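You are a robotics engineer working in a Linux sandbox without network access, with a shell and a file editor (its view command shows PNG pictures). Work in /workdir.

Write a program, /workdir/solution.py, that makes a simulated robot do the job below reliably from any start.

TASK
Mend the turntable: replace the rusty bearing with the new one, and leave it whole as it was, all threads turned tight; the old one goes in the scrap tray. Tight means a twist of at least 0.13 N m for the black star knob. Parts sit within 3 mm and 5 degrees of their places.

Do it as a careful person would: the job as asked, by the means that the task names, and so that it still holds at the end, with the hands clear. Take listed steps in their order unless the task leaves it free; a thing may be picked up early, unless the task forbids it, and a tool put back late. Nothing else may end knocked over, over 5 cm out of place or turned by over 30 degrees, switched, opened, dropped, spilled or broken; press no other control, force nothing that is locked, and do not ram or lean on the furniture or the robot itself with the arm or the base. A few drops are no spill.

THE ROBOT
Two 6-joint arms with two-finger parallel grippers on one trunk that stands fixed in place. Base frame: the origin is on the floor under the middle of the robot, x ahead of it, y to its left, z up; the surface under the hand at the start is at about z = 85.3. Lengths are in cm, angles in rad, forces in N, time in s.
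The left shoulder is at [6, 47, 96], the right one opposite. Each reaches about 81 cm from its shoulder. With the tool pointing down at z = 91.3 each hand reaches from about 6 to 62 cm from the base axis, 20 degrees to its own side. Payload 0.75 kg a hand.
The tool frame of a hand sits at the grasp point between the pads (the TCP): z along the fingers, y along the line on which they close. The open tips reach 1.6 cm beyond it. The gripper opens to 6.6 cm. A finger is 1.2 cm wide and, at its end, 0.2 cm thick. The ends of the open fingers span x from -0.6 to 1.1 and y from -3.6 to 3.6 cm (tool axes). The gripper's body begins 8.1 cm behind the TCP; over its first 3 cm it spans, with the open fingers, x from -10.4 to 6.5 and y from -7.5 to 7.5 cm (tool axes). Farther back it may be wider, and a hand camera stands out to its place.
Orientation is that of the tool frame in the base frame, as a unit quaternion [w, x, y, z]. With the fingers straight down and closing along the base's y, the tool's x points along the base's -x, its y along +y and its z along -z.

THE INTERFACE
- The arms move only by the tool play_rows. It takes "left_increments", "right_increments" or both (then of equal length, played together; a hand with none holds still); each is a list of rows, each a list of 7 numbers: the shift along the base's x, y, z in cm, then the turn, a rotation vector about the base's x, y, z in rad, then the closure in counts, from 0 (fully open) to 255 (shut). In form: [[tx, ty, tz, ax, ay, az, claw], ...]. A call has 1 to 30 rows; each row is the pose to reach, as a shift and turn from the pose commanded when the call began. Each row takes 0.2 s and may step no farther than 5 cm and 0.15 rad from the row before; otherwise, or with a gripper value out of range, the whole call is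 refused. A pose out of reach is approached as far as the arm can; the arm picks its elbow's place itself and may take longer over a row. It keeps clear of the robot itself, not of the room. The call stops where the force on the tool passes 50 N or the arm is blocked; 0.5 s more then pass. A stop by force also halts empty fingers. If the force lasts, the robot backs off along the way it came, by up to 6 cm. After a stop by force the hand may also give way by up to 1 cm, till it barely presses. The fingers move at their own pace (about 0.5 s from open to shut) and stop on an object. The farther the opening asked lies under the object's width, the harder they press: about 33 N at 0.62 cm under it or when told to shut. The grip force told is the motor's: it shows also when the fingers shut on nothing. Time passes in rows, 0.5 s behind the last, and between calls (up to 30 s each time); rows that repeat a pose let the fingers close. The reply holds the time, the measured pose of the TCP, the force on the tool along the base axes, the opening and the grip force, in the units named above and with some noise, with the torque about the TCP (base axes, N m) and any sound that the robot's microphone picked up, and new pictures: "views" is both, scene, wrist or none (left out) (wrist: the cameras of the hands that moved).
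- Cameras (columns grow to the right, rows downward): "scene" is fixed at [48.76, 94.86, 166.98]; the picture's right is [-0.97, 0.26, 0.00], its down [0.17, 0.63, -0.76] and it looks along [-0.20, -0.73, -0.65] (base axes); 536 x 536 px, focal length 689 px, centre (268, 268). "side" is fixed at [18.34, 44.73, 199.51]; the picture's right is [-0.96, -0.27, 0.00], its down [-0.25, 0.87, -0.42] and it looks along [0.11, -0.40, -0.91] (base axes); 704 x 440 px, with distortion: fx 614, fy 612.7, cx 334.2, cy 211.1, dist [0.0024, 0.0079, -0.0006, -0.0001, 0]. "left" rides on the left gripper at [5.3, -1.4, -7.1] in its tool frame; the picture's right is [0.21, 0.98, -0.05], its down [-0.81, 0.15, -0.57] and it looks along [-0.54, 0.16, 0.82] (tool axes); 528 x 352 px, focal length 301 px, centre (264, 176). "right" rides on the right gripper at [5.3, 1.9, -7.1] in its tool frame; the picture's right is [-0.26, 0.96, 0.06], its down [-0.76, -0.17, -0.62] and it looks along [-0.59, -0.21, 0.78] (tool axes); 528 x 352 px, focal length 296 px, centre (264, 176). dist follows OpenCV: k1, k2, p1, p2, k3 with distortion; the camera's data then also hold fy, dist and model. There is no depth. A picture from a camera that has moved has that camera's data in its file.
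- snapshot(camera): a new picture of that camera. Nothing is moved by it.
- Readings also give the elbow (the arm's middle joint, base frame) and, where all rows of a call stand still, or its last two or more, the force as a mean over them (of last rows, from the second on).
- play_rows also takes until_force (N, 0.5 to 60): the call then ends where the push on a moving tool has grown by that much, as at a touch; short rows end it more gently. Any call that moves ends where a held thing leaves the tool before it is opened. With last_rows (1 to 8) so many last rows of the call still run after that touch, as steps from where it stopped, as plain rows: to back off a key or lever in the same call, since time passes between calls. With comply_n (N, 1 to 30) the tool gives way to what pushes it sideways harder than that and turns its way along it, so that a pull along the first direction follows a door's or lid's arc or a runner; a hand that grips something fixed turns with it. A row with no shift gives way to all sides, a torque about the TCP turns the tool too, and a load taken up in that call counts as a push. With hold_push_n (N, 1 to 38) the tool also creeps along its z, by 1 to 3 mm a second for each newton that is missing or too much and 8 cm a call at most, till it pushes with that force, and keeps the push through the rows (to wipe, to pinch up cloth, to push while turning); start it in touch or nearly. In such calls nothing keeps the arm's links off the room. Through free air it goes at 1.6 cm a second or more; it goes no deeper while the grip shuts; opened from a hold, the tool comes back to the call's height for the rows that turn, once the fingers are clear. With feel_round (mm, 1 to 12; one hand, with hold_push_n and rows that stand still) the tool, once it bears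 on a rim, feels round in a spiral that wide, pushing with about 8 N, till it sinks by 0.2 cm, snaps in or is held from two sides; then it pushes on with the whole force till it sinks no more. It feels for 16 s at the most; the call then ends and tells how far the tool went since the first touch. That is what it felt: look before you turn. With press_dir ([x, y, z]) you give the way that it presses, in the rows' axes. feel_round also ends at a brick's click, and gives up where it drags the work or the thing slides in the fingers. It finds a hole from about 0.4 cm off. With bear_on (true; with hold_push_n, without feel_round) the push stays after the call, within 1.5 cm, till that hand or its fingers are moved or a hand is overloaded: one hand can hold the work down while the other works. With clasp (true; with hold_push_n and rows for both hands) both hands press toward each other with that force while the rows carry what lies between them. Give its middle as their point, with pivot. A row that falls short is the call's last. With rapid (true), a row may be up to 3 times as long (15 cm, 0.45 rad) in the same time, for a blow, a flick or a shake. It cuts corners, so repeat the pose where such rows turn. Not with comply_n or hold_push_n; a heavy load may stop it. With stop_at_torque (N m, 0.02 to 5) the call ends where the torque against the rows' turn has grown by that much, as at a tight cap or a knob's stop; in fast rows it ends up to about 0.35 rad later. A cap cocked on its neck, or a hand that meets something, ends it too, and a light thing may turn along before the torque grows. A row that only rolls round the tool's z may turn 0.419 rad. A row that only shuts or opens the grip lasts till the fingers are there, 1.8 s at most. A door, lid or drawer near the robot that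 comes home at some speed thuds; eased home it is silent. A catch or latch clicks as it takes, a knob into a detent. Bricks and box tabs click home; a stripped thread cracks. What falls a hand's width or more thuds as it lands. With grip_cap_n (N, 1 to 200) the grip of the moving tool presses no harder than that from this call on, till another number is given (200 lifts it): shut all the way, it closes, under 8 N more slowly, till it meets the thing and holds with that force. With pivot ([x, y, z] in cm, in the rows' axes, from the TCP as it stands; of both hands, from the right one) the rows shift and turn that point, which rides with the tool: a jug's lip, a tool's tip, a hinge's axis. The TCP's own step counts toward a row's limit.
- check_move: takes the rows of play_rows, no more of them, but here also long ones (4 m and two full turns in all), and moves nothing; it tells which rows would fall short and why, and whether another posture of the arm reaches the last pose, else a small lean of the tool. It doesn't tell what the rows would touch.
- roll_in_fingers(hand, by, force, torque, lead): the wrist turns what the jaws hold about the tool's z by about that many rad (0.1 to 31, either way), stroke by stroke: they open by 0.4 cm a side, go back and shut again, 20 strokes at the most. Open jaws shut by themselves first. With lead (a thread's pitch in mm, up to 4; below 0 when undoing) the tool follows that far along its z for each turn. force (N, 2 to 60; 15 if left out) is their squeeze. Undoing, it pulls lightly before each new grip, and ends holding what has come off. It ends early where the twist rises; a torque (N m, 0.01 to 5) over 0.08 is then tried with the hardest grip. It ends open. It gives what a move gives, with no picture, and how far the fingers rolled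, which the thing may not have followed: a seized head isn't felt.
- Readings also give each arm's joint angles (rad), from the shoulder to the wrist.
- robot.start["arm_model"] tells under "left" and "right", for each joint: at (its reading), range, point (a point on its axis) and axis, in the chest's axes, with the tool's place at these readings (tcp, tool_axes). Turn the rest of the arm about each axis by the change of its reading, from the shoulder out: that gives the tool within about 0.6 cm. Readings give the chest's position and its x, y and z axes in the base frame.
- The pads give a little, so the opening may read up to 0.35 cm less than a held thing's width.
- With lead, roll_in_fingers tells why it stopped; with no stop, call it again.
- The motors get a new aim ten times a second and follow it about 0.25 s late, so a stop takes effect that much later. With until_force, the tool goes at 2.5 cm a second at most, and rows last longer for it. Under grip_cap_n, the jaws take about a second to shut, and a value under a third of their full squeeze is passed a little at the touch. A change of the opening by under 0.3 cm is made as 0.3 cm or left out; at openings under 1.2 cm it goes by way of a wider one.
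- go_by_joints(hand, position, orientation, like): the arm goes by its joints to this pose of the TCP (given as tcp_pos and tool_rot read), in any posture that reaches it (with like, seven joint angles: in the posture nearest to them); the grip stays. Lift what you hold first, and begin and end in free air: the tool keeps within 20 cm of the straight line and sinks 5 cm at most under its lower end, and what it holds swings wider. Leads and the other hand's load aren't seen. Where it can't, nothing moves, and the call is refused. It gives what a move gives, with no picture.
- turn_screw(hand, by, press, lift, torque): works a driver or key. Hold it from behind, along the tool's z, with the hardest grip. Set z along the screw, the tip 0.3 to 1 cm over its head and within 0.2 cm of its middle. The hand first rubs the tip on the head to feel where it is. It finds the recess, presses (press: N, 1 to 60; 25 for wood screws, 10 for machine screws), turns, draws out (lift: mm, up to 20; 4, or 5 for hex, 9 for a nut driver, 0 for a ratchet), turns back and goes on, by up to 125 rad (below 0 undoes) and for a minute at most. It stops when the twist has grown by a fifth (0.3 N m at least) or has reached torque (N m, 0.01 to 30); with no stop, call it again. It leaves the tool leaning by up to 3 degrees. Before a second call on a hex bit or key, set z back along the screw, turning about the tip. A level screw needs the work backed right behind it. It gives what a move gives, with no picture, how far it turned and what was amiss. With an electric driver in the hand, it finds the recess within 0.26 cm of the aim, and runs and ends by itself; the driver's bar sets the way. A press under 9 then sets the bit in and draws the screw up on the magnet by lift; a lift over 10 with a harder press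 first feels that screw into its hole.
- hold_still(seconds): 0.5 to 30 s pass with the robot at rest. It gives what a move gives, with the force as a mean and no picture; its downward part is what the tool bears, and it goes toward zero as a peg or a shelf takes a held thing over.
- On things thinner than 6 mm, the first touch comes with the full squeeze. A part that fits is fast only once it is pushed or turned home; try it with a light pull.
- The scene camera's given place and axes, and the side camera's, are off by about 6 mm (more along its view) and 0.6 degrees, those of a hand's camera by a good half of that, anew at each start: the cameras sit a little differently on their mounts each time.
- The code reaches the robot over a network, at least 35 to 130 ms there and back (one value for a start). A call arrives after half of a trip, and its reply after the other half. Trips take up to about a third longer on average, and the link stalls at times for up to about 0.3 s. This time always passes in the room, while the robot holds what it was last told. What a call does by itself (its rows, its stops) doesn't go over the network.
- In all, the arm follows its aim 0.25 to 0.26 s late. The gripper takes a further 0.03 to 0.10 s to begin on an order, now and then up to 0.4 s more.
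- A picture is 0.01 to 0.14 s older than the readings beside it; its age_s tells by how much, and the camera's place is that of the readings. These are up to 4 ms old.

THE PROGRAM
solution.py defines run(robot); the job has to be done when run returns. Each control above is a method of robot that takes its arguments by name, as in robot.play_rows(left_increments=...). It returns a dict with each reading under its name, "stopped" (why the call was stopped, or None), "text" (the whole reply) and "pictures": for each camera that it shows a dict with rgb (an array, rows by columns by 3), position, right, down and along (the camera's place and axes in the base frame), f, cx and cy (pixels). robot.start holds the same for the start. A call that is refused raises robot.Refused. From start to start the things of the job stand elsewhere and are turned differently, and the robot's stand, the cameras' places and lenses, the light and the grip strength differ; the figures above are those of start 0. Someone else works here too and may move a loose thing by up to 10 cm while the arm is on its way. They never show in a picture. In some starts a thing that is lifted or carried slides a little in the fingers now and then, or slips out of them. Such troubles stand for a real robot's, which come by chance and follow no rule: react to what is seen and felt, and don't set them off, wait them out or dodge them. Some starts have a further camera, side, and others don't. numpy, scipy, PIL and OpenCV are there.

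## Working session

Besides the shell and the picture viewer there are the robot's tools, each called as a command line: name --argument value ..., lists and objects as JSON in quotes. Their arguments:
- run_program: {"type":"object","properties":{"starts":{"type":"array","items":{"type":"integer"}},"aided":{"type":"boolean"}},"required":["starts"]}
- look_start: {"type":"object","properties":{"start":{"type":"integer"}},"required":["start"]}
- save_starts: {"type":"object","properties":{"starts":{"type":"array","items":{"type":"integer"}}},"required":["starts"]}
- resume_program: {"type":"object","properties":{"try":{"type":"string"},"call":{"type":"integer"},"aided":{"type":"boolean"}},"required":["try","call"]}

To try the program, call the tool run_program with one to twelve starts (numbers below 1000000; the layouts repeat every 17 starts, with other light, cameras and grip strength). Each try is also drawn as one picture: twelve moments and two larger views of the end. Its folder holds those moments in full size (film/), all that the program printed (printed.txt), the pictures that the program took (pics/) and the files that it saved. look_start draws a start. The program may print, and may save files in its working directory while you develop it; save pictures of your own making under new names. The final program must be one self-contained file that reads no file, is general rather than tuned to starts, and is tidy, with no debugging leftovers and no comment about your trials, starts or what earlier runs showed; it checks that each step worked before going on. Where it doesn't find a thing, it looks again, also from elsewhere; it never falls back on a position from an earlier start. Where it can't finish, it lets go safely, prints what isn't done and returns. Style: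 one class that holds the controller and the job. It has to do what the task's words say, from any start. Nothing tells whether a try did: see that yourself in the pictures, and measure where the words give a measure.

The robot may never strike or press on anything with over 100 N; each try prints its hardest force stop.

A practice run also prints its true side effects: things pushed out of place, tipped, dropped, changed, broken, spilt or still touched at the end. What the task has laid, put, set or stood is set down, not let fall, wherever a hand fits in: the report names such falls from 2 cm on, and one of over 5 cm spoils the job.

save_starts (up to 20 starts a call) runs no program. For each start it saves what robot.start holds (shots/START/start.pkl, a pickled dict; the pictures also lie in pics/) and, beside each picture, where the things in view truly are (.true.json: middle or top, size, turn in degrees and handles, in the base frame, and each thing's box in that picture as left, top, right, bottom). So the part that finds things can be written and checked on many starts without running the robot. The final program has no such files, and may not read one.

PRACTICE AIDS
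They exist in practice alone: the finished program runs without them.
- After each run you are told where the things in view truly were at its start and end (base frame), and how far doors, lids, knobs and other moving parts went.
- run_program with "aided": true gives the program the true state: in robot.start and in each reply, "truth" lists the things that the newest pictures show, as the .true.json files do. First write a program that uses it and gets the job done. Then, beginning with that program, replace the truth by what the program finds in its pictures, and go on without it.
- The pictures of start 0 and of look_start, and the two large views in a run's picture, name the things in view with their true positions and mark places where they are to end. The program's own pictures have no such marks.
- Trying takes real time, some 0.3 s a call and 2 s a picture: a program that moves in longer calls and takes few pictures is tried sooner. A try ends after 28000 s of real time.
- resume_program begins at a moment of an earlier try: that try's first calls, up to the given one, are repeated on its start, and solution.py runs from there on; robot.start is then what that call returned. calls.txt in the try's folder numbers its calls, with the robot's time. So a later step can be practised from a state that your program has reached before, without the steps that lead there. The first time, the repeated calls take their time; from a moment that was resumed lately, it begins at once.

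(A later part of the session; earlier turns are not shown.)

```bash
cd /workdir && ls && wc -l src/*.py dev/dbg.py dev/lib.py dev/x3.py && cat build.py
```

```text
build.py
cams.py
dev
grid.py
mont.py
pics
runs
shots
solution.py
src
start0
tabl.py
v
zoom.py
   40 src/a_head.py
   40 src/b_shapes.py
  301 src/c_geom.py
  224 src/e_class.py
   95 src/g_move.py
    3 src/z_run.py
   50 dev/dbg.py
   28 dev/lib.py
   79 dev/x3.py
  860 total
import glob,sys
s=''.join(open(f).read() for f in sorted(glob.glob('/workdir/src/*.py')))
for f in sys.argv[1:]: s+='\n\n'+open(f).read()
open('/workdir/solution.py','w').write(s);compile(s,'solution.py','exec');print(len(s.splitlines()),'lines')
```

```bash
cd /workdir && cat src/a_head.py src/b_shapes.py src/c_geom.py
```

```text
"""Mend the turntable: swap its rusty bearing for the new one and put it together again.

The left hand takes the parts off the spindle and puts them back while the right hand's
camera watches from the side. One Kalman filter holds the places of all parts together with
the errors of the arms and cameras; it is fed with the edges that the pictures show.
Lengths are in cm, angles in rad.
"""
from types import SimpleNamespace as Record

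import cv2
import numpy as np
from numpy.linalg import inv, norm
from scipy.spatial import ConvexHull
from scipy.spatial.transform import Rotation

HANDS = ("left", "right")
JOINTS = [0, 1, 3, 4, 5, 6]            # the readings that belong to moving joints
UP = np.array([0.0, 0.0, 1.0])
BENCH_HEIGHT = 85.3                    # rough; measured in the pictures
OPEN_WIDTH = 6.6
TIP = np.array([0.32, 0.0, 1.55])      # between the fingers' ends, in the tool frame
WRIST = np.array([0.0, 0.0, -20.0])
REACH = 57.5                           # of the wrist from the shoulder, for good control
LEAN = 0.62                            # keeps the gripper's body off the spindle's end
TRAVEL_HEIGHT = 18.0                   # of the finger ends, clear of the whole turntable

# A finger in the tool frame, y counted from its pad: its outline as the hand camera sees it,
# and its cross sections (z, half width, inner y, outer y).
FINGER_EDGES = [((1.42, 1.56, -1.53), (0.80, 0.215, 1.55), 20),
                ((0.72, -0.014, 1.55), (-0.08, -0.014, 1.55), 12),
                ((-0.16, -0.014, 1.55), (-1.635, 0.395, -2.53), 20)]
FINGER_SECTIONS = [(1.55, 0.48, 0.0, 0.22), (-3.5, 2.3, 0.5, 2.6), (-8.1, 2.9, 0.9, 3.6)]

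# A joint rests off its aim by sag and friction, in rad per cm of the load's lever.
SAG = np.array([0, 0.34, 0.26, 0, 0.2, 0]) * 1e-3
FRICTION = np.array([0, 0.22, 0.19, 0, 0, 0]) * 1e-3
IDLE_FRICTION = np.array([2.2, 0, 0, 3.0, 2.0, 3.0]) * 1e-3
STIFFNESS = np.array([43, 265, 227, 10, 37, 10]) * 100.0       # N cm per rad
MOST_CORRECTION = 1.6                  # a hand farther off its aim is touching something

# The parts are bodies of revolution with one common scale, which is measured; z counts from
# a part's foot. solids: (z0, z1, r0, r1); sides: the solids whose flanks show as edges;
# rims: (r, z, kind); seat: the foot's height on the turntable; grip: where the fingers end.
EDGE, TOP, FOOT, LINE = range(4)       # TOP and FOOT rims count only as part of the outline
BEARING = dict(solids=[(0, 1.6, 2.6, 2.6)], sides=[], seat=3.0, grip=0.45, width=5.2,
               weight=1.4, rims=[(2.59, 0.02, FOOT), (2.59, 1.59, TOP), (0.6, 1.6, EDGE),
                                 (2.59, 0.48, EDGE), (2.59, 1.12, EDGE)])
SHAPES = {
    "base": Record(
        solids=[(0, 0.97, 7.5, 7.5), (0.97, 1.54, 7.4, 2.98), (1.54, 2.97, 2.98, 2.98),
                (3.0, 12.15, 0.595, 0.595), (12.15, 13.4, 0.37, 0.37)], sides=[0, 2, 3],
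        rims=[(7.5, -0.04, FOOT), (7.49, 0.97, TOP), (2.98, 1.54, EDGE), (0.37, 13.4, TOP)]),
    "rusty bearing": Record(**BEARING),
    "new bearing": Record(**BEARING),
    "copper ring": Record(
        solids=[(0, 1.4, 2.19, 2.19)], sides=[0], seat=4.6, grip=0.45, width=4.4,
        weight=2.0, rims=[(2.19, 0.02, FOOT), (2.18, 1.38, TOP), (0.6, 1.38, EDGE)]),
    "disc": Record(
        solids=[(0, 0.78, 6.495, 6.495), (0.78, 2.6, 1.985, 1.985)], sides=[0, 1],
        seat=6.0, grip=1.35, width=4.0, weight=3.6,
        rims=[(6.495, 0, EDGE), (6.44, 0.78, TOP), (1.985, 2.6, TOP), (0.6, 2.58, EDGE),
              (3.5, 0.78, LINE), (4.5, 0.78, LINE), (5.5, 0.78, LINE)]),
    "cone": Record(
        solids=[(0.03, 0.96, 2.28, 2.28), (0.96, 2.2, 2.28, 1.36)], sides=[0, 1],
        seat=8.6, grip=0.38, width=4.6, weight=2.1,
        rims=[(2.28, 0.03, FOOT), (2.28, 0.96, EDGE), (1.36, 2.2, TOP), (0.6, 2.18, EDGE)]),
    "collar": Record(
        solids=[(0.03, 1.37, 1.285, 1.285)], sides=[0], seat=10.8, grip=0.45, width=2.6,
        weight=0.5, rims=[(1.285, 0.03, FOOT), (1.285, 1.37, TOP), (0.6, 1.37, EDGE)]),
    "knob": Record(
        solids=[(0, 1.33, 0.97, 0.97), (1.33, 2.59, 1.4, 1.4)], sides=[0],
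        seat=12.3, grip=1.45, width=3.4, weight=0.2, rims=[(0.97, 0, FOOT)]),
}
STAR = Record(z=(1.33, 2.59), radius=1.67, wave=0.275, lobes=6)    # the knob's head
STACK = ["rusty bearing", "copper ring", "disc", "cone", "collar", "knob"]


SPINDLE_END = 13.4
THREAD_START = 13.1                    # where the knob's foot rests before it is turned
PITCH = 0.125
# ---------------------------------------------------------------- geometry

def turn(vector):
    """The rotation matrix of a rotation vector."""
    return cv2.Rodrigues(np.array(vector, float))[0]


def turn_vector(matrix):
    return Rotation.from_matrix(matrix).as_rotvec()


def pose(place=(0, 0, 0), rotation=np.eye(3)):
    result = np.eye(4)
    result[:3, :3], result[:3, 3] = rotation, place
    return result


def carry(frame, points):
    """Points given in a frame, in the coordinates of its parent."""
    return np.asarray(points, float) @ frame[:3, :3].T + frame[:3, 3]


def shifted(frame, shift):
    return pose(frame[:3, 3] + shift, frame[:3, :3])


def swung(frame, point, vector):
    """The frame turned about a point by a rotation vector."""
    return pose(point, turn(vector)) @ pose(-point) @ frame


def difference(target, origin):
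    """The shift and the rotation vector that lead from one pose to another."""
    return np.r_[target[:3, 3] - origin[:3, 3], turn_vector(target[:3, :3] @ origin[:3, :3].T)]


def unit(vectors):
    return vectors / (norm(vectors, axis=-1, keepdims=True) + 1e-12)


def heading(vector):
    return np.arctan2(vector[1], vector[0])


def level(angle):
    """Level unit vectors with the given headings."""
    return np.stack([np.cos(angle), np.sin(angle), np.zeros_like(angle)], -1)


def wrapped(angle, period=2 * np.pi):
    return (angle + period / 2) % period - period / 2


def tilt(frame):
    return np.arccos(np.clip(frame[2, 2], -1, 1))


def tool_pose(tip, bearing, lean):
    """The tool with its finger ends at tip, pointing down and leaning toward a bearing."""
    rotation = turn(UP * bearing) @ turn([0, np.pi - lean, 0])
    return pose(tip - rotation @ TIP, rotation)


def forward(arm, angles):
    """The tool's pose at these joint angles, and each joint's twist (as columns)."""
    link, axes, points = np.eye(4), [], []
    for axis, point, angle in zip(arm.axes, arm.points, angles - arm.home):
        axes.append(link[:3, :3] @ axis)
        points.append(carry(link, point))
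        rotation = turn(axis * angle)
        link = link @ pose(point - rotation @ point, rotation)
    return link @ arm.tool, np.hstack([np.cross(points, axes), axes]).T


def jacobian(tool, twists):
    return np.vstack([twists[:3] + np.cross(twists[3:].T, tool[:3, 3]).T, twists[3:]])


def inverse(arm, target, angles):
    """The joint angles near the given ones that bring the tool to the target."""
    weights = np.array([1, 1, 1, 20, 20, 20.0])
    for _ in range(40):
        tool, twists = forward(arm, angles)
        miss = difference(target, tool) * weights
        if norm(miss) < 1e-3:
            break
        slope = jacobian(tool, twists) * weights[:, None]
        step = np.linalg.solve(slope.T @ slope + 0.05 * np.eye(6), slope.T @ miss)
        angles = angles + step * min(1, 0.3 / np.abs(step).max())
    return angles


def joint_lag(arm, angles):
    """How far each joint's aim has to lead it: against gravity, and against friction."""
    lever = jacobian(*forward(arm, angles))[2]
    return (SAG + arm.load / STIFFNESS) * lever, FRICTION * np.abs(lever) + IDLE_FRICTION


def within_row_limits(arm, aims):
    """The joint aims, with more put in wherever one row can't make the step."""
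    result = []
    for before, after in zip([arm.aim] + aims, aims):
        way = difference(forward(arm, after)[0], forward(arm, before)[0])
        count = int(max(norm(way[:3]) / 4.0, norm(way[3:]) / 0.135)) + 1
        result += list(np.linspace(before, after, count + 1)[1:])
    return result


def box_corners(xs, ys, zs):
    return np.array([[x, y, z] for x in xs for y in ys for z in zs], float)


def hand_hulls(width):
    """Convex pieces of a hand in its tool frame; the two fingers come first."""
    finger = np.vstack([box_corners((TIP[0] - half, TIP[0] + half), (inner, outer), [z])
                        for z, half, inner, outer in FINGER_SECTIONS]) + [0, width / 2, 0]
    return [finger, finger * [1, -1, 1], box_corners((-4, 4.5), (-7.5, 7.5), (-8, -13)),
            box_corners((-11, 6.5), (-3, 3), (-8, -14)), box_corners((-4, 4), (-4, 4), (-12, -24))]


def star_radius(angle):
    return STAR.radius + STAR.wave * np.cos(STAR.lobes * angle)


def shape_edges(name, eye):
    """Points, tangents and is-a-line flags on a part's edges as seen from eye (its frame)."""
    shape, points, tangents, lines = SHAPES[name], [], [], []

    def add(point, tangent, keep, line=False):
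        points.append(point[keep])
        tangents.append(tangent[keep])
        lines.append(np.full(keep.sum(), line))

    def add_rim(rim, kind):
        tangent = unit(np.roll(rim, -1, 0) - np.roll(rim, 1, 0))
        flank_seen = (np.cross(tangent, UP) * (eye - rim)).sum(1) > 0
        face_seen = (eye[2] > rim[0, 2]) == (kind == TOP)
        add(rim, tangent, (flank_seen != face_seen) | (kind in (EDGE, LINE)), kind == LINE)
        return flank_seen

    for radius, z, kind in shape.rims:
        angles = np.linspace(0, 2 * np.pi, int(24 + 12 * radius), endpoint=False)
        add_rim(radius * level(angles) + z * UP, kind)
    if name == "knob":
        angles = np.linspace(0, 2 * np.pi, 96, endpoint=False)
        star = star_radius(angles)[:, None] * level(angles)
        add_rim(star + STAR.z[0] * UP, FOOT)
        seen = add_rim(star + STAR.z[1] * UP, TOP)
        grazed = (seen != np.roll(seen, 1)) & (star_radius(angles) > STAR.radius)
        for z in np.linspace(*STAR.z, 8)[1:-1]:
            add((star + np.roll(star, 1, 0)) / 2 + z * UP, np.tile(UP, (len(star), 1)), grazed)
    for z0, z1, r0, r1 in (shape.solids[index] for index in shape.sides):
        slope = (r1 - r0) / (z1 - z0)
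        grazing = (r0 + slope * (eye[2] - z0)) / (norm(eye[:2]) + 1e-9)
        rise = np.linspace(0.2, z1 - z0 - 0.2, int(3 + 3 * (z1 - z0)))[:, None]
        for side in (-1, 1) if abs(grazing) < 1 else ():
            outward = level(heading(eye) + side * np.arccos(grazing))
            along = np.tile(slope * outward + UP, (len(rise), 1))
            add(r0 * outward + z0 * UP + rise * along, along, np.ones(len(rise), bool))
    return np.vstack(points), np.vstack(tangents), np.concatenate(lines)


def behind_shape(name, points, eye, skin=0.03):
    """Which points a part, shrunk by skin, hides from eye (all in the part's frame)."""
    rays = eye - points
    rise = np.where(np.abs(rays[:, 2]) < 1e-6, 1e-6, rays[:, 2])
    hidden = np.zeros(len(points), bool)

    def stretch(z0, z1):
        ends = (np.array([[z0 + skin / 3], [z1 - skin / 3]]) - points[:, 2]) / rise
        return np.maximum(ends.min(0), 0), np.minimum(ends.max(0), 1)

    flat_ray, flat_point = rays[:, :2], points[:, :2]
    for z0, z1, r0, r1 in SHAPES[name].solids:
        near, far = stretch(z0, z1)
        slope = (r1 - r0) / (z1 - z0)
        radius, growth = r0 - skin + slope * (points[:, 2] - z0), slope * rise
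        a = (flat_ray ** 2).sum(1) - growth ** 2
        b = (flat_ray * flat_point).sum(1) - radius * growth
        c = (flat_point ** 2).sum(1) - radius ** 2
        middle = np.clip(-b / np.where(np.abs(a) < 1e-9, 1e-9, a), near, far)
        least = np.min([(a * t + 2 * b) * t + c for t in (near, middle, far)], 0)
        hidden |= (far > near) & (least < 0)
    if name == "knob":
        near, far = stretch(*STAR.z)
        length = norm(flat_ray, axis=1) + 1e-9
        middle = -(flat_ray * flat_point).sum(1) / length ** 2
        near, far = np.maximum(near, middle - 2 / length), np.minimum(far, middle + 2 / length)
        for share in np.linspace(0, 1, 12):
            spot = flat_point + (near + share * (far - near))[:, None] * flat_ray
            hidden |= (far > near) & (norm(spot, axis=1) < star_radius(heading(spot.T)) - skin)
    return hidden


def behind_hull(corners, points, eye, margin):
    """Which points the convex hull of the corners, grown by a margin, hides from eye."""
    planes = ConvexHull(corners).equations
    height = points @ planes[:, :3].T + planes[:, 3] - margin
    climb = (eye - points) @ planes[:, :3].T + 1e-12
    crossing = -height / climb
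    enters = np.where(climb < 0, crossing, 0).max(1)
    leaves = np.where(climb > 0, crossing, 1).min(1)
    return np.maximum(enters, 0) < np.minimum(leaves, 1)


# ---------------------------------------------------------------- pictures

def camera_pose(picture):
    axes = np.array([picture["right"], picture["down"], picture["along"]], float).T
    return pose(picture["position"], Rotation.from_matrix(axes).as_matrix())


def make_view(camera, picture):
    """A picture with its lens data and a copy in which dark tones are spread out."""
    rgb = np.asarray(picture["rgb"], np.uint8)
    tones = cv2.GaussianBlur(16 * np.sqrt(rgb.astype(np.float32) + 8), (0, 0), 0.7)
    return Record(camera=camera, rgb=rgb, tones=tones, pose=camera_pose(picture), grain={},
                  focal=np.array([picture["f"], picture.get("fy", picture["f"])]),
                  centre=np.array([picture["cx"], picture["cy"]]) - 0.5,
                  distortion=picture.get("dist"))


def project(view, points):
    local = (points - view.pose[:3, 3]) @ view.pose[:3, :3]
    flat = local[..., :2] / np.maximum(local[..., 2:], 0.01)
    if view.distortion is not None:
        k1, k2, p1, p2, k3 = view.distortion
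        x, y = np.moveaxis(np.clip(flat, -1, 1), -1, 0)
        square = x * x + y * y
        radial = square * (k1 + square * (k2 + square * k3))
        flat = flat + np.stack([x * radial + 2 * p1 * x * y + p2 * (square + 2 * x * x),
                                y * radial + 2 * p2 * x * y + p1 * (square + 2 * y * y)], -1)
    return flat * view.focal + view.centre


def in_picture(view, pixels, border=4):
    rows, columns = view.rgb.shape[:2]
    return ((pixels >= border) & (pixels < [columns - border, rows - border])).all(-1)


def sample(image, pixels):
    """The image's values at a 2-D array of pixel positions; zero outside."""
    return cv2.remap(image, np.clip(pixels, -9, 9999).astype(np.float32), None, cv2.INTER_LINEAR)


def edge_match(view, pixels, normals, blur):
    """How well the picture's edges run like the model's, for rows of trial positions (-1..1)."""
    if blur not in view.grain:
        smooth = cv2.GaussianBlur(view.tones, (0, 0), min(blur, 1.2))
        dx, dy = cv2.Sobel(smooth, -1, 1, 0) / 8, cv2.Sobel(smooth, -1, 0, 1) / 8
        xx, xy, yy = (dx * dx).sum(2), (dx * dy).sum(2), (dy * dy).sum(2)
        grain = np.dstack([xx - yy, 2 * xy]) / (xx + yy + 25)[..., None]
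        view.grain[blur] = cv2.GaussianBlur(grain, (0, 0), blur)
    doubled = np.c_[normals[:, 0] ** 2 - normals[:, 1] ** 2, 2 * normals[:, 0] * normals[:, 1]]
    return np.einsum("tpk,pk->tp", sample(view.grain[blur], pixels), doubled.astype(np.float32))


def find_edges(view, outline, reach):
    """Offsets and strengths of the three best edges along each outline point's normal."""
    steps = np.arange(-reach - 2, reach + 2.01, 0.5)
    rays = outline.pixels[:, None] + steps[:, None] * outline.normals[:, None]
    sideways = (outline.normals[:, ::-1] * [-1, 1])[:, None]
    tones = sum(sample(view.tones, rays + side * sideways) for side in (-1.2, 0, 1.2)) / 3
    change = tones[:, 4:-2] - tones[:, 2:-4]
    shade = change.mean(2)
    strength = np.sqrt(shade ** 2 + 1.5 * ((change - shade[..., None]) ** 2).sum(2))
    light = tones.mean(2)
    before, middle, after = light[:, :-6], light[:, 3:-3], light[:, 6:]
    strength = np.where(outline.lines[:, None], (before + after) / 2 - middle, strength)
    valid = (np.minimum(before, after) > middle) | ~outline.lines[:, None]
    valid &= in_picture(view, rays[:, 3:-3])
    low, peak, high = strength[:, :-2], strength[:, 1:-1], strength[:, 2:]
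    offsets = steps[4:-4] + 0.25 * (high - low) / np.maximum(2 * peak - low - high, 1e-6)
    peak = peak * ((peak >= low) & (peak > high) & valid[:, 1:-1])
    best = np.argsort(-peak, 1)[:, :3]
    peak, offsets = np.take_along_axis(peak, best, 1), np.take_along_axis(offsets, best, 1)
    peak = peak * ((peak > 2) & (peak > 0.35 * peak[:, :1]))
    return np.where(peak > 0, offsets, 99), peak


def align_roughly(view, outline, spread, random):
    """The likely state, in units of its uncertainty, that lays the outline on the picture.

    spread holds each point's pixel motion per unit; the search is an annealed random one.
    """
    some = np.linspace(0, len(spread) - 1, min(len(spread), 200)).astype(int)
    motion = spread[some].reshape(2 * len(some), -1)
    _, sizes, modes = np.linalg.svd(motion / np.sqrt(len(some)), full_matrices=False)
    modes, sizes = modes[sizes > 0.7], sizes[sizes > 0.7]
    if not len(sizes) or sizes[0] < 1.5:
        return np.zeros(spread.shape[2])
    trials = random.normal(0, 1.5, (int(np.clip(600 * sizes[0], 2000, 15000)), len(sizes)))
    for blur, keep in ((3.0, 200), (3.0, 100), (1.5, 50), (1.5, 20), (1.0, 1)):
        pixels = outline.pixels[some] + (trials @ (modes @ motion.T)).reshape(len(trials), -1, 2)
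        score = edge_match(view, pixels, outline.normals[some], blur).mean(1)
        best = trials[np.argsort(0.002 * (trials ** 2).sum(1) - score)[:keep]]
        trials = np.repeat(best, 4000 // keep, 0)
        trials += random.normal(size=trials.shape) * np.minimum(0.7, 0.7 * blur / sizes)
    return best[0] @ modes
```

```bash
cd /workdir && cat src/e_class.py src/g_move.py src/z_run.py
```

```text
class TurntableRepair:
    """The controller for both arms, what it knows of the bench, and the job."""

    def __init__(self, robot):
        self.robot = robot
        self.random = np.random.default_rng(0)
        self.state, self.covariance = np.ones(1), np.full((1, 1), 0.06 ** 2)
        self.frames, self.arms = {}, {}
        self.known = []                 # the parts whose places are known
        self.add_frame("bench", None, pose(UP * BENCH_HEIGHT), [0, 0, 1.0, 0, 0, 0])
        for hand in HANDS:
            self.add_arm(hand, robot.start)
        self.read(robot.start)
        for arm in self.arms.values():
            arm.aim = arm.angles + joint_lag(arm, arm.angles)[0]
        for camera, picture in robot.start["pictures"].items():
            if camera in HANDS:
                mount = inv(self.where(camera)) @ camera_pose(picture)
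                self.add_frame(camera + " camera", camera, mount, [0.32] * 3 + [0.005] * 3)
            else:
                self.add_frame(camera + " camera", None, camera_pose(picture),
                               [0.7] * 3 + [0.01] * 3)
        self.fixed_cameras = [name for name in robot.start["pictures"] if name not in HANDS]
        for name in SHAPES:
            self.add_frame(name, "bench", pose(), [0] * 6)

    def add_arm(self, hand, start):
        model = start["arm_model"][hand]
        axes = Rotation.from_matrix(np.transpose(start["chest axes"])).as_matrix()
        chest = pose(start["chest position"], axes)
        tool_axes = Rotation.from_matrix(np.transpose(model["tool_axes"])).as_matrix()
        self.arms[hand] = Record(
            home=np.array(model["at"])[JOINTS], limits=np.array(model["range"])[JOINTS],
            points=carry(chest, model["point"])[JOINTS],
            axes=unit(np.array(model["axis"])[JOINTS] @ axes.T),
            tool=chest @ pose(model["tcp"], tool_axes), claw=0, load=0.0, corrected=0,
            errors=self.add_unknowns([0.02, 0.012, 0.012, 0.045, 0.025, 0.035]))
        self.add_frame(hand + " root", None, pose(), [0.3, 0.3, 0.15, 0, 0, 0])
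        self.add_frame(hand, hand + " root", pose(), [0] * 6)

    # ------------------------------------------------------------ the filter

    @property
    def scale(self):
        return self.state[0]

    def add_unknowns(self, deviations):
        slots = np.arange(len(deviations)) + len(self.state)
        self.state = np.pad(self.state, (0, len(slots)))
        self.covariance = np.pad(self.covariance, (0, len(slots)))
        self.covariance[slots, slots] = np.square(deviations)
        return slots

    def add_frame(self, name, parent, local, deviations):
        self.frames[name] = Record(parent=parent, local=local, slots=self.add_unknowns(deviations))

    def put_frame(self, name, parent, local, deviations):
        """Give a frame a new parent and pose, and forget what was measured of it."""
        frame = self.frames[name]
        frame.parent, frame.local = parent, local
        self.state[frame.slots] = 0
        self.covariance[frame.slots] = self.covariance[:, frame.slots] = 0
        self.doubt(name, deviations)

    def hand_frame_to(self, name, parent, deviations):
        """Let a frame ride on another one from now on, from where it is."""
        local = inv(self.where(parent)) @ self.where(name)
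        if parent == "base":
            local[:3, 3] /= self.scale
        self.put_frame(name, parent, local, deviations)

    def doubt(self, name, deviations):
        slots = self.frames[name].slots
        self.covariance[slots, slots] += np.square(deviations)

    def locate(self, name):
        """A frame's pose in the base frame, and its twist per unit of each unknown."""
        frame = self.frames[name]
        parent, twists = (self.locate(frame.parent) if frame.parent
                          else (pose(), np.zeros((6, len(self.state)))))
        if name in HANDS:
            arm = self.arms[name]
            tool, twists[:, arm.errors] = forward(arm, arm.angles + self.state[arm.errors])
            parent = parent @ tool
        axes, change = parent[:3, :3], self.state[frame.slots]
        offset = frame.local[:3, 3]
        if frame.parent == "base":
            twists[:3, 0] += axes @ offset
            offset = offset * self.scale
        result = parent @ pose(offset + change[:3], turn(change[3:]) @ frame.local[:3, :3])
        twists[:3, frame.slots[:3]] = axes
        twists[:, frame.slots[3:]] = np.vstack([np.cross(result[:3, 3], axes.T).T, axes])
        return result, twists

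    def where(self, name):
        return self.locate(name)[0]

    def place(self, name):
        return self.where(name)[:3, 3]

    def tip(self, hand):
        return carry(self.where(hand), TIP)

    # ------------------------------------------------------------ seeing

    def robot_hulls(self, camera):
        """The convex pieces of the robot that may stand in a camera's way."""
        hulls = []
        for hand, arm in self.arms.items():
            tool, pieces = self.where(hand), hand_hulls(arm.width)
            hulls += [carry(tool, piece) for piece in (pieces[:2] if hand == camera else pieces)]
            if hand != camera:
                block = box_corners(*[(-3.5, 3.5)] * 3)
                hulls += [np.vstack([block + arm.elbow, block + end])
                          for end in (arm.points[1], carry(tool, WRIST))]
        return hulls

    def body(self, name):
        """The map from a part's drawing to the base frame."""
        return self.where(name) @ np.diag([self.scale] * 3 + [1])

    def behind_parts(self, view, points, names):
        hidden = np.zeros(len(points), bool)
        for name in names:
            inward = inv(self.body(name))
            hidden |= behind_shape(name, carry(inward, points), carry(inward, view.pose[:3, 3]))
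        return hidden

    def edges_of(self, view, name):
        """Edge points, tangents and line flags of a part or of a hand's fingers."""
        if name in HANDS:
            frame, points, tangents = self.where(name), [], []
            for mirror in ([1, 1, 1], [1, -1, 1]):
                for start, end, count in FINGER_EDGES:
                    line = np.linspace(start, end, count + 2) + [0, self.arms[name].width / 2, 0]
                    points.append((line * mirror)[1:-1])
                    tangents.append(np.diff(line * mirror, axis=0)[1:])
            points, tangents = np.vstack(points), np.vstack(tangents)
            lines = np.zeros(len(points), bool)
        else:
            frame = self.body(name)
            points, tangents, lines = shape_edges(name, carry(inv(frame), view.pose[:3, 3]))
        return carry(frame, points), tangents @ frame[:3, :3].T, lines

    def outline(self, view, names, alone=False):
        """The edges of the named things that a view should show; alone: as if nothing hid them."""
        edges = [self.edges_of(view, name) for name in names]
        owners = np.repeat(np.arange(len(names)), [len(lines) for _, _, lines in edges])
        points, tangents, lines = (np.concatenate(column) for column in zip(*edges))
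        pixels = project(view, points)
        seen = in_picture(view, pixels) | alone
        if names[0] not in HANDS:
            seen &= ~self.behind_parts(view, points, names if alone else self.known)
            for hull in [] if alone else self.robot_hulls(view.camera):
                seen &= ~behind_hull(hull, points, view.pose[:3, 3], 0.15)
        along = unit(project(view, points + 0.01 * tangents) - pixels)
        return Record(points=points[seen], pixels=pixels[seen], lines=lines[seen],
                      normals=along[seen, ::-1] * [-1, 1], owners=owners[seen])

    def pixel_motion(self, view, names, outline):
        """How each outline point moves in the picture per unit of each unknown."""
        points = outline.points
        slope = np.stack([project(view, points + step) - outline.pixels
                          for step in 1e-3 * np.eye(3)], -1) / 1e-3
        per_twist = np.concatenate([slope, np.cross(points[:, None], slope)], -1)
        camera_twists = self.locate(view.camera + " camera")[1]
        motion = np.zeros((len(points), 2, len(self.state)))
        for index, name in enumerate(names):
            own = outline.owners == index
            frame, twists = self.locate(name)
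            motion[own] = per_twist[own] @ (twists - camera_twists)
            if name not in HANDS:
                growth = (points[own] - frame[:3, 3]) / self.scale
                motion[own, :, 0] += (slope[own] * growth[:, None]).sum(-1)
        return motion

    def fit(self, view, names, least=0.45):
        """Update the filter with the named things' edges if enough of them are found.

        Returns the share of edges found: 0 if too few were, None if the things are out of view.
        """
        values, vectors = np.linalg.eigh(self.covariance)
        root = (vectors * np.sqrt(np.abs(values)))[:, values > 1e-12]
        prior, change, share = self.state, np.zeros(root.shape[1]), None
        for reach in (None, 5, 3, 2, 2):
            view.pose = self.where(view.camera + " camera")
            outline = self.outline(view, names)
            if len(outline.points) < 12:
                share = None
                break
            spread = self.pixel_motion(view, names, outline) @ root
            if reach is None:
                change = align_roughly(view, outline, spread, self.random)
            else:
                slope = (spread * outline.normals[..., None]).sum(1)
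                offsets, strengths = find_edges(view, outline, reach)
                offsets = offsets + (slope @ change)[:, None]
                for softness in reach / np.array([1.5, 2, 2.5, 3]):
                    misses = offsets - (slope @ change)[:, None]
                    nearest = np.arange(len(misses)), np.abs(misses).argmin(1)
                    weights = 0.5 * np.minimum(strengths[nearest] / 12, 1)
                    weights /= (1 + (misses[nearest] / softness) ** 2) ** 2
                    information = np.eye(len(change)) + slope.T @ (slope * weights[:, None])
                    change = np.linalg.solve(information, slope.T @ (weights * offsets[nearest]))
                distance = norm(outline.points - view.pose[:3, 3], axis=1)
                close = np.abs(misses[nearest]) < 0.7 + 0.02 * view.focal[0] / distance
                share = np.mean(close & (strengths[nearest] > 3))
            self.state = prior + root @ change
        if share is not None and share >= least:
            self.covariance = root @ np.linalg.solve(information, root.T)
        else:
            self.state, share = prior, share and 0
        view.pose = self.where(view.camera + " camera")
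        return share

    def look(self, camera):
        """A new picture, with the camera where the filter has it."""
        view = make_view(camera, self.robot.snapshot(camera=camera)["pictures"][camera])
        if camera in HANDS:
            arm, mount = self.arms[camera], self.frames[camera + " camera"].local
            arm.angles = inverse(arm, view.pose @ inv(mount), arm.angles)
        view.pose = self.where(camera + " camera")
        return view

    # ------------------------------------------------------------ moving

    def read(self, reply):
        for hand, arm in self.arms.items():
            rotation = Rotation.from_quat(np.roll(reply[hand + "_tool_rot"], -1)).as_matrix()
            angles = np.array(reply[hand + "_joint angles"], float)[JOINTS]
            by_joints = forward(arm, angles)[0][:3, :3]
            rotation = turn(turn_vector(by_joints @ rotation.T) / 2) @ rotation
            arm.angles = inverse(arm, pose(reply[hand + "_tcp_pos"], rotation), angles)
            arm.width, arm.elbow = reply[hand + "_width"], np.array(reply[hand + "_elbow"])
            arm.twist = reply[hand + "_moment"][2]

    def play(self, hand, aims, **options):
        """Send the joints through these aims, a row each. Returns why it stopped, if it did."""
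        arm = self.arms[hand]
        aims = within_row_limits(arm, aims)
        for first in range(0, len(aims), 30):
            batch, before = aims[first:first + 30], arm.angles
            origin = forward(arm, arm.aim)[0]
            rows = [difference(forward(arm, aim)[0], origin).tolist() + [arm.claw] for aim in batch]
            reply = self.robot.play_rows(**{hand + "_increments": rows}, **options)
            self.read(reply)
            arm.aim = batch[-1]
            drift = 0.0001 + 0.001 * min(norm(arm.angles - before), 1)
            self.covariance[arm.errors, arm.errors] += (drift * np.array([.4, .4, .4, 1, 1, 1])) ** 2
            self.put_frame(hand, hand + " root", pose(), [0.03] * 3 + [0.0015] * 3)
            if reply["stopped"]:
                arm.aim, arm.corrected = arm.angles + joint_lag(arm, arm.angles)[0], 0
                return reply["stopped"]
        return None

    def joints_for(self, hand, target, near):
        """The joint readings at which the tool truly has the target pose."""
        arm = self.arms[hand]
        errors = self.state[arm.errors]
        return inverse(arm, inv(self.where(hand + " root")) @ target, near + errors) - errors

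    def move(self, hand, *targets, step=2.5, swing=0.09, touching=False, **options):
        """Go through the poses in straight lines, leading each joint by its sag and friction.

        In free air, what the joints are then still off by corrects the estimate of their aim.
        """
        arm = self.arms[hand]
        origin, angles, aims = self.where(hand), arm.angles, []
        sag, friction = joint_lag(arm, angles)
        lead = np.clip((arm.aim - angles - sag) / friction, -1, 1)
        for target in targets:
            way, corner = difference(target, origin), angles
            count = int(max(norm(way[:3]) / step, norm(way[3:]) / swing)) + 1
            for part in np.outer(np.arange(1, count + 1) / count, way):
                between = pose(origin[:3, 3] + part[:3], turn(part[3:]) @ origin[:3, :3])
                previous, angles = angles, self.joints_for(hand, between, angles)
                sag, friction = joint_lag(arm, angles)
                lead = np.clip(lead + (angles - previous) / 0.001, -1, 1)
                aims.append(angles + sag + friction * lead)
            origin = target
        stopped = self.play(hand, aims + aims[-1:], **options)
        if not (touching or stopped):
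            stuck = np.clip(arm.aim - arm.angles - sag, -friction, friction)
            sliding = np.abs(angles - corner) > 0.005
            aim = arm.angles + sag + np.where(sliding, friction * lead, stuck)
            correction = (forward(arm, aim)[0] - forward(arm, arm.aim)[0])[:3, 3]
            if norm(arm.corrected + correction) < MOST_CORRECTION:
                arm.aim, arm.corrected = aim, arm.corrected + correction
        return stopped

    def settle(self, hand, target, tolerance, run_up):
        """Come in along the same short run-up until the finger ends stop near enough."""
        for _ in range(5):
            self.move(hand, shifted(target, run_up), target, step=0.5)
            miss = carry(target, TIP) - self.tip(hand)
            if norm(miss * [1, 1, 0.4]) < tolerance:
                break

    def travel(self, hand, target):
        """Go up, across and down to a pose."""
        ends = self.where(hand), target
        rises = [max(self.on_axis(TRAVEL_HEIGHT)[2] - carry(end, TIP)[2], 0) for end in ends]
        self.move(hand, *(shifted(end, UP * rise) for end, rise in zip(ends, rises)), target)

    def set_fingers(self, hand, width, **options):
        arm = self.arms[hand]
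        arm.claw = int(np.clip(255 * (1 - width / OPEN_WIDTH), 0, 255))
        self.play(hand, [arm.aim], **options)

    def bearing_from(self, hand, point):
        return heading(point - self.arms[hand].points[1])


    def on_axis(self, z):
        """The point of the spindle's axis at a height of the drawing."""
        return carry(self.body("base"), z * UP)

    def stretch(self, hand, target):
        return norm(carry(target, WRIST) - self.arms[hand].points[1])

def run(robot):
    TurntableRepair(robot).run()
```

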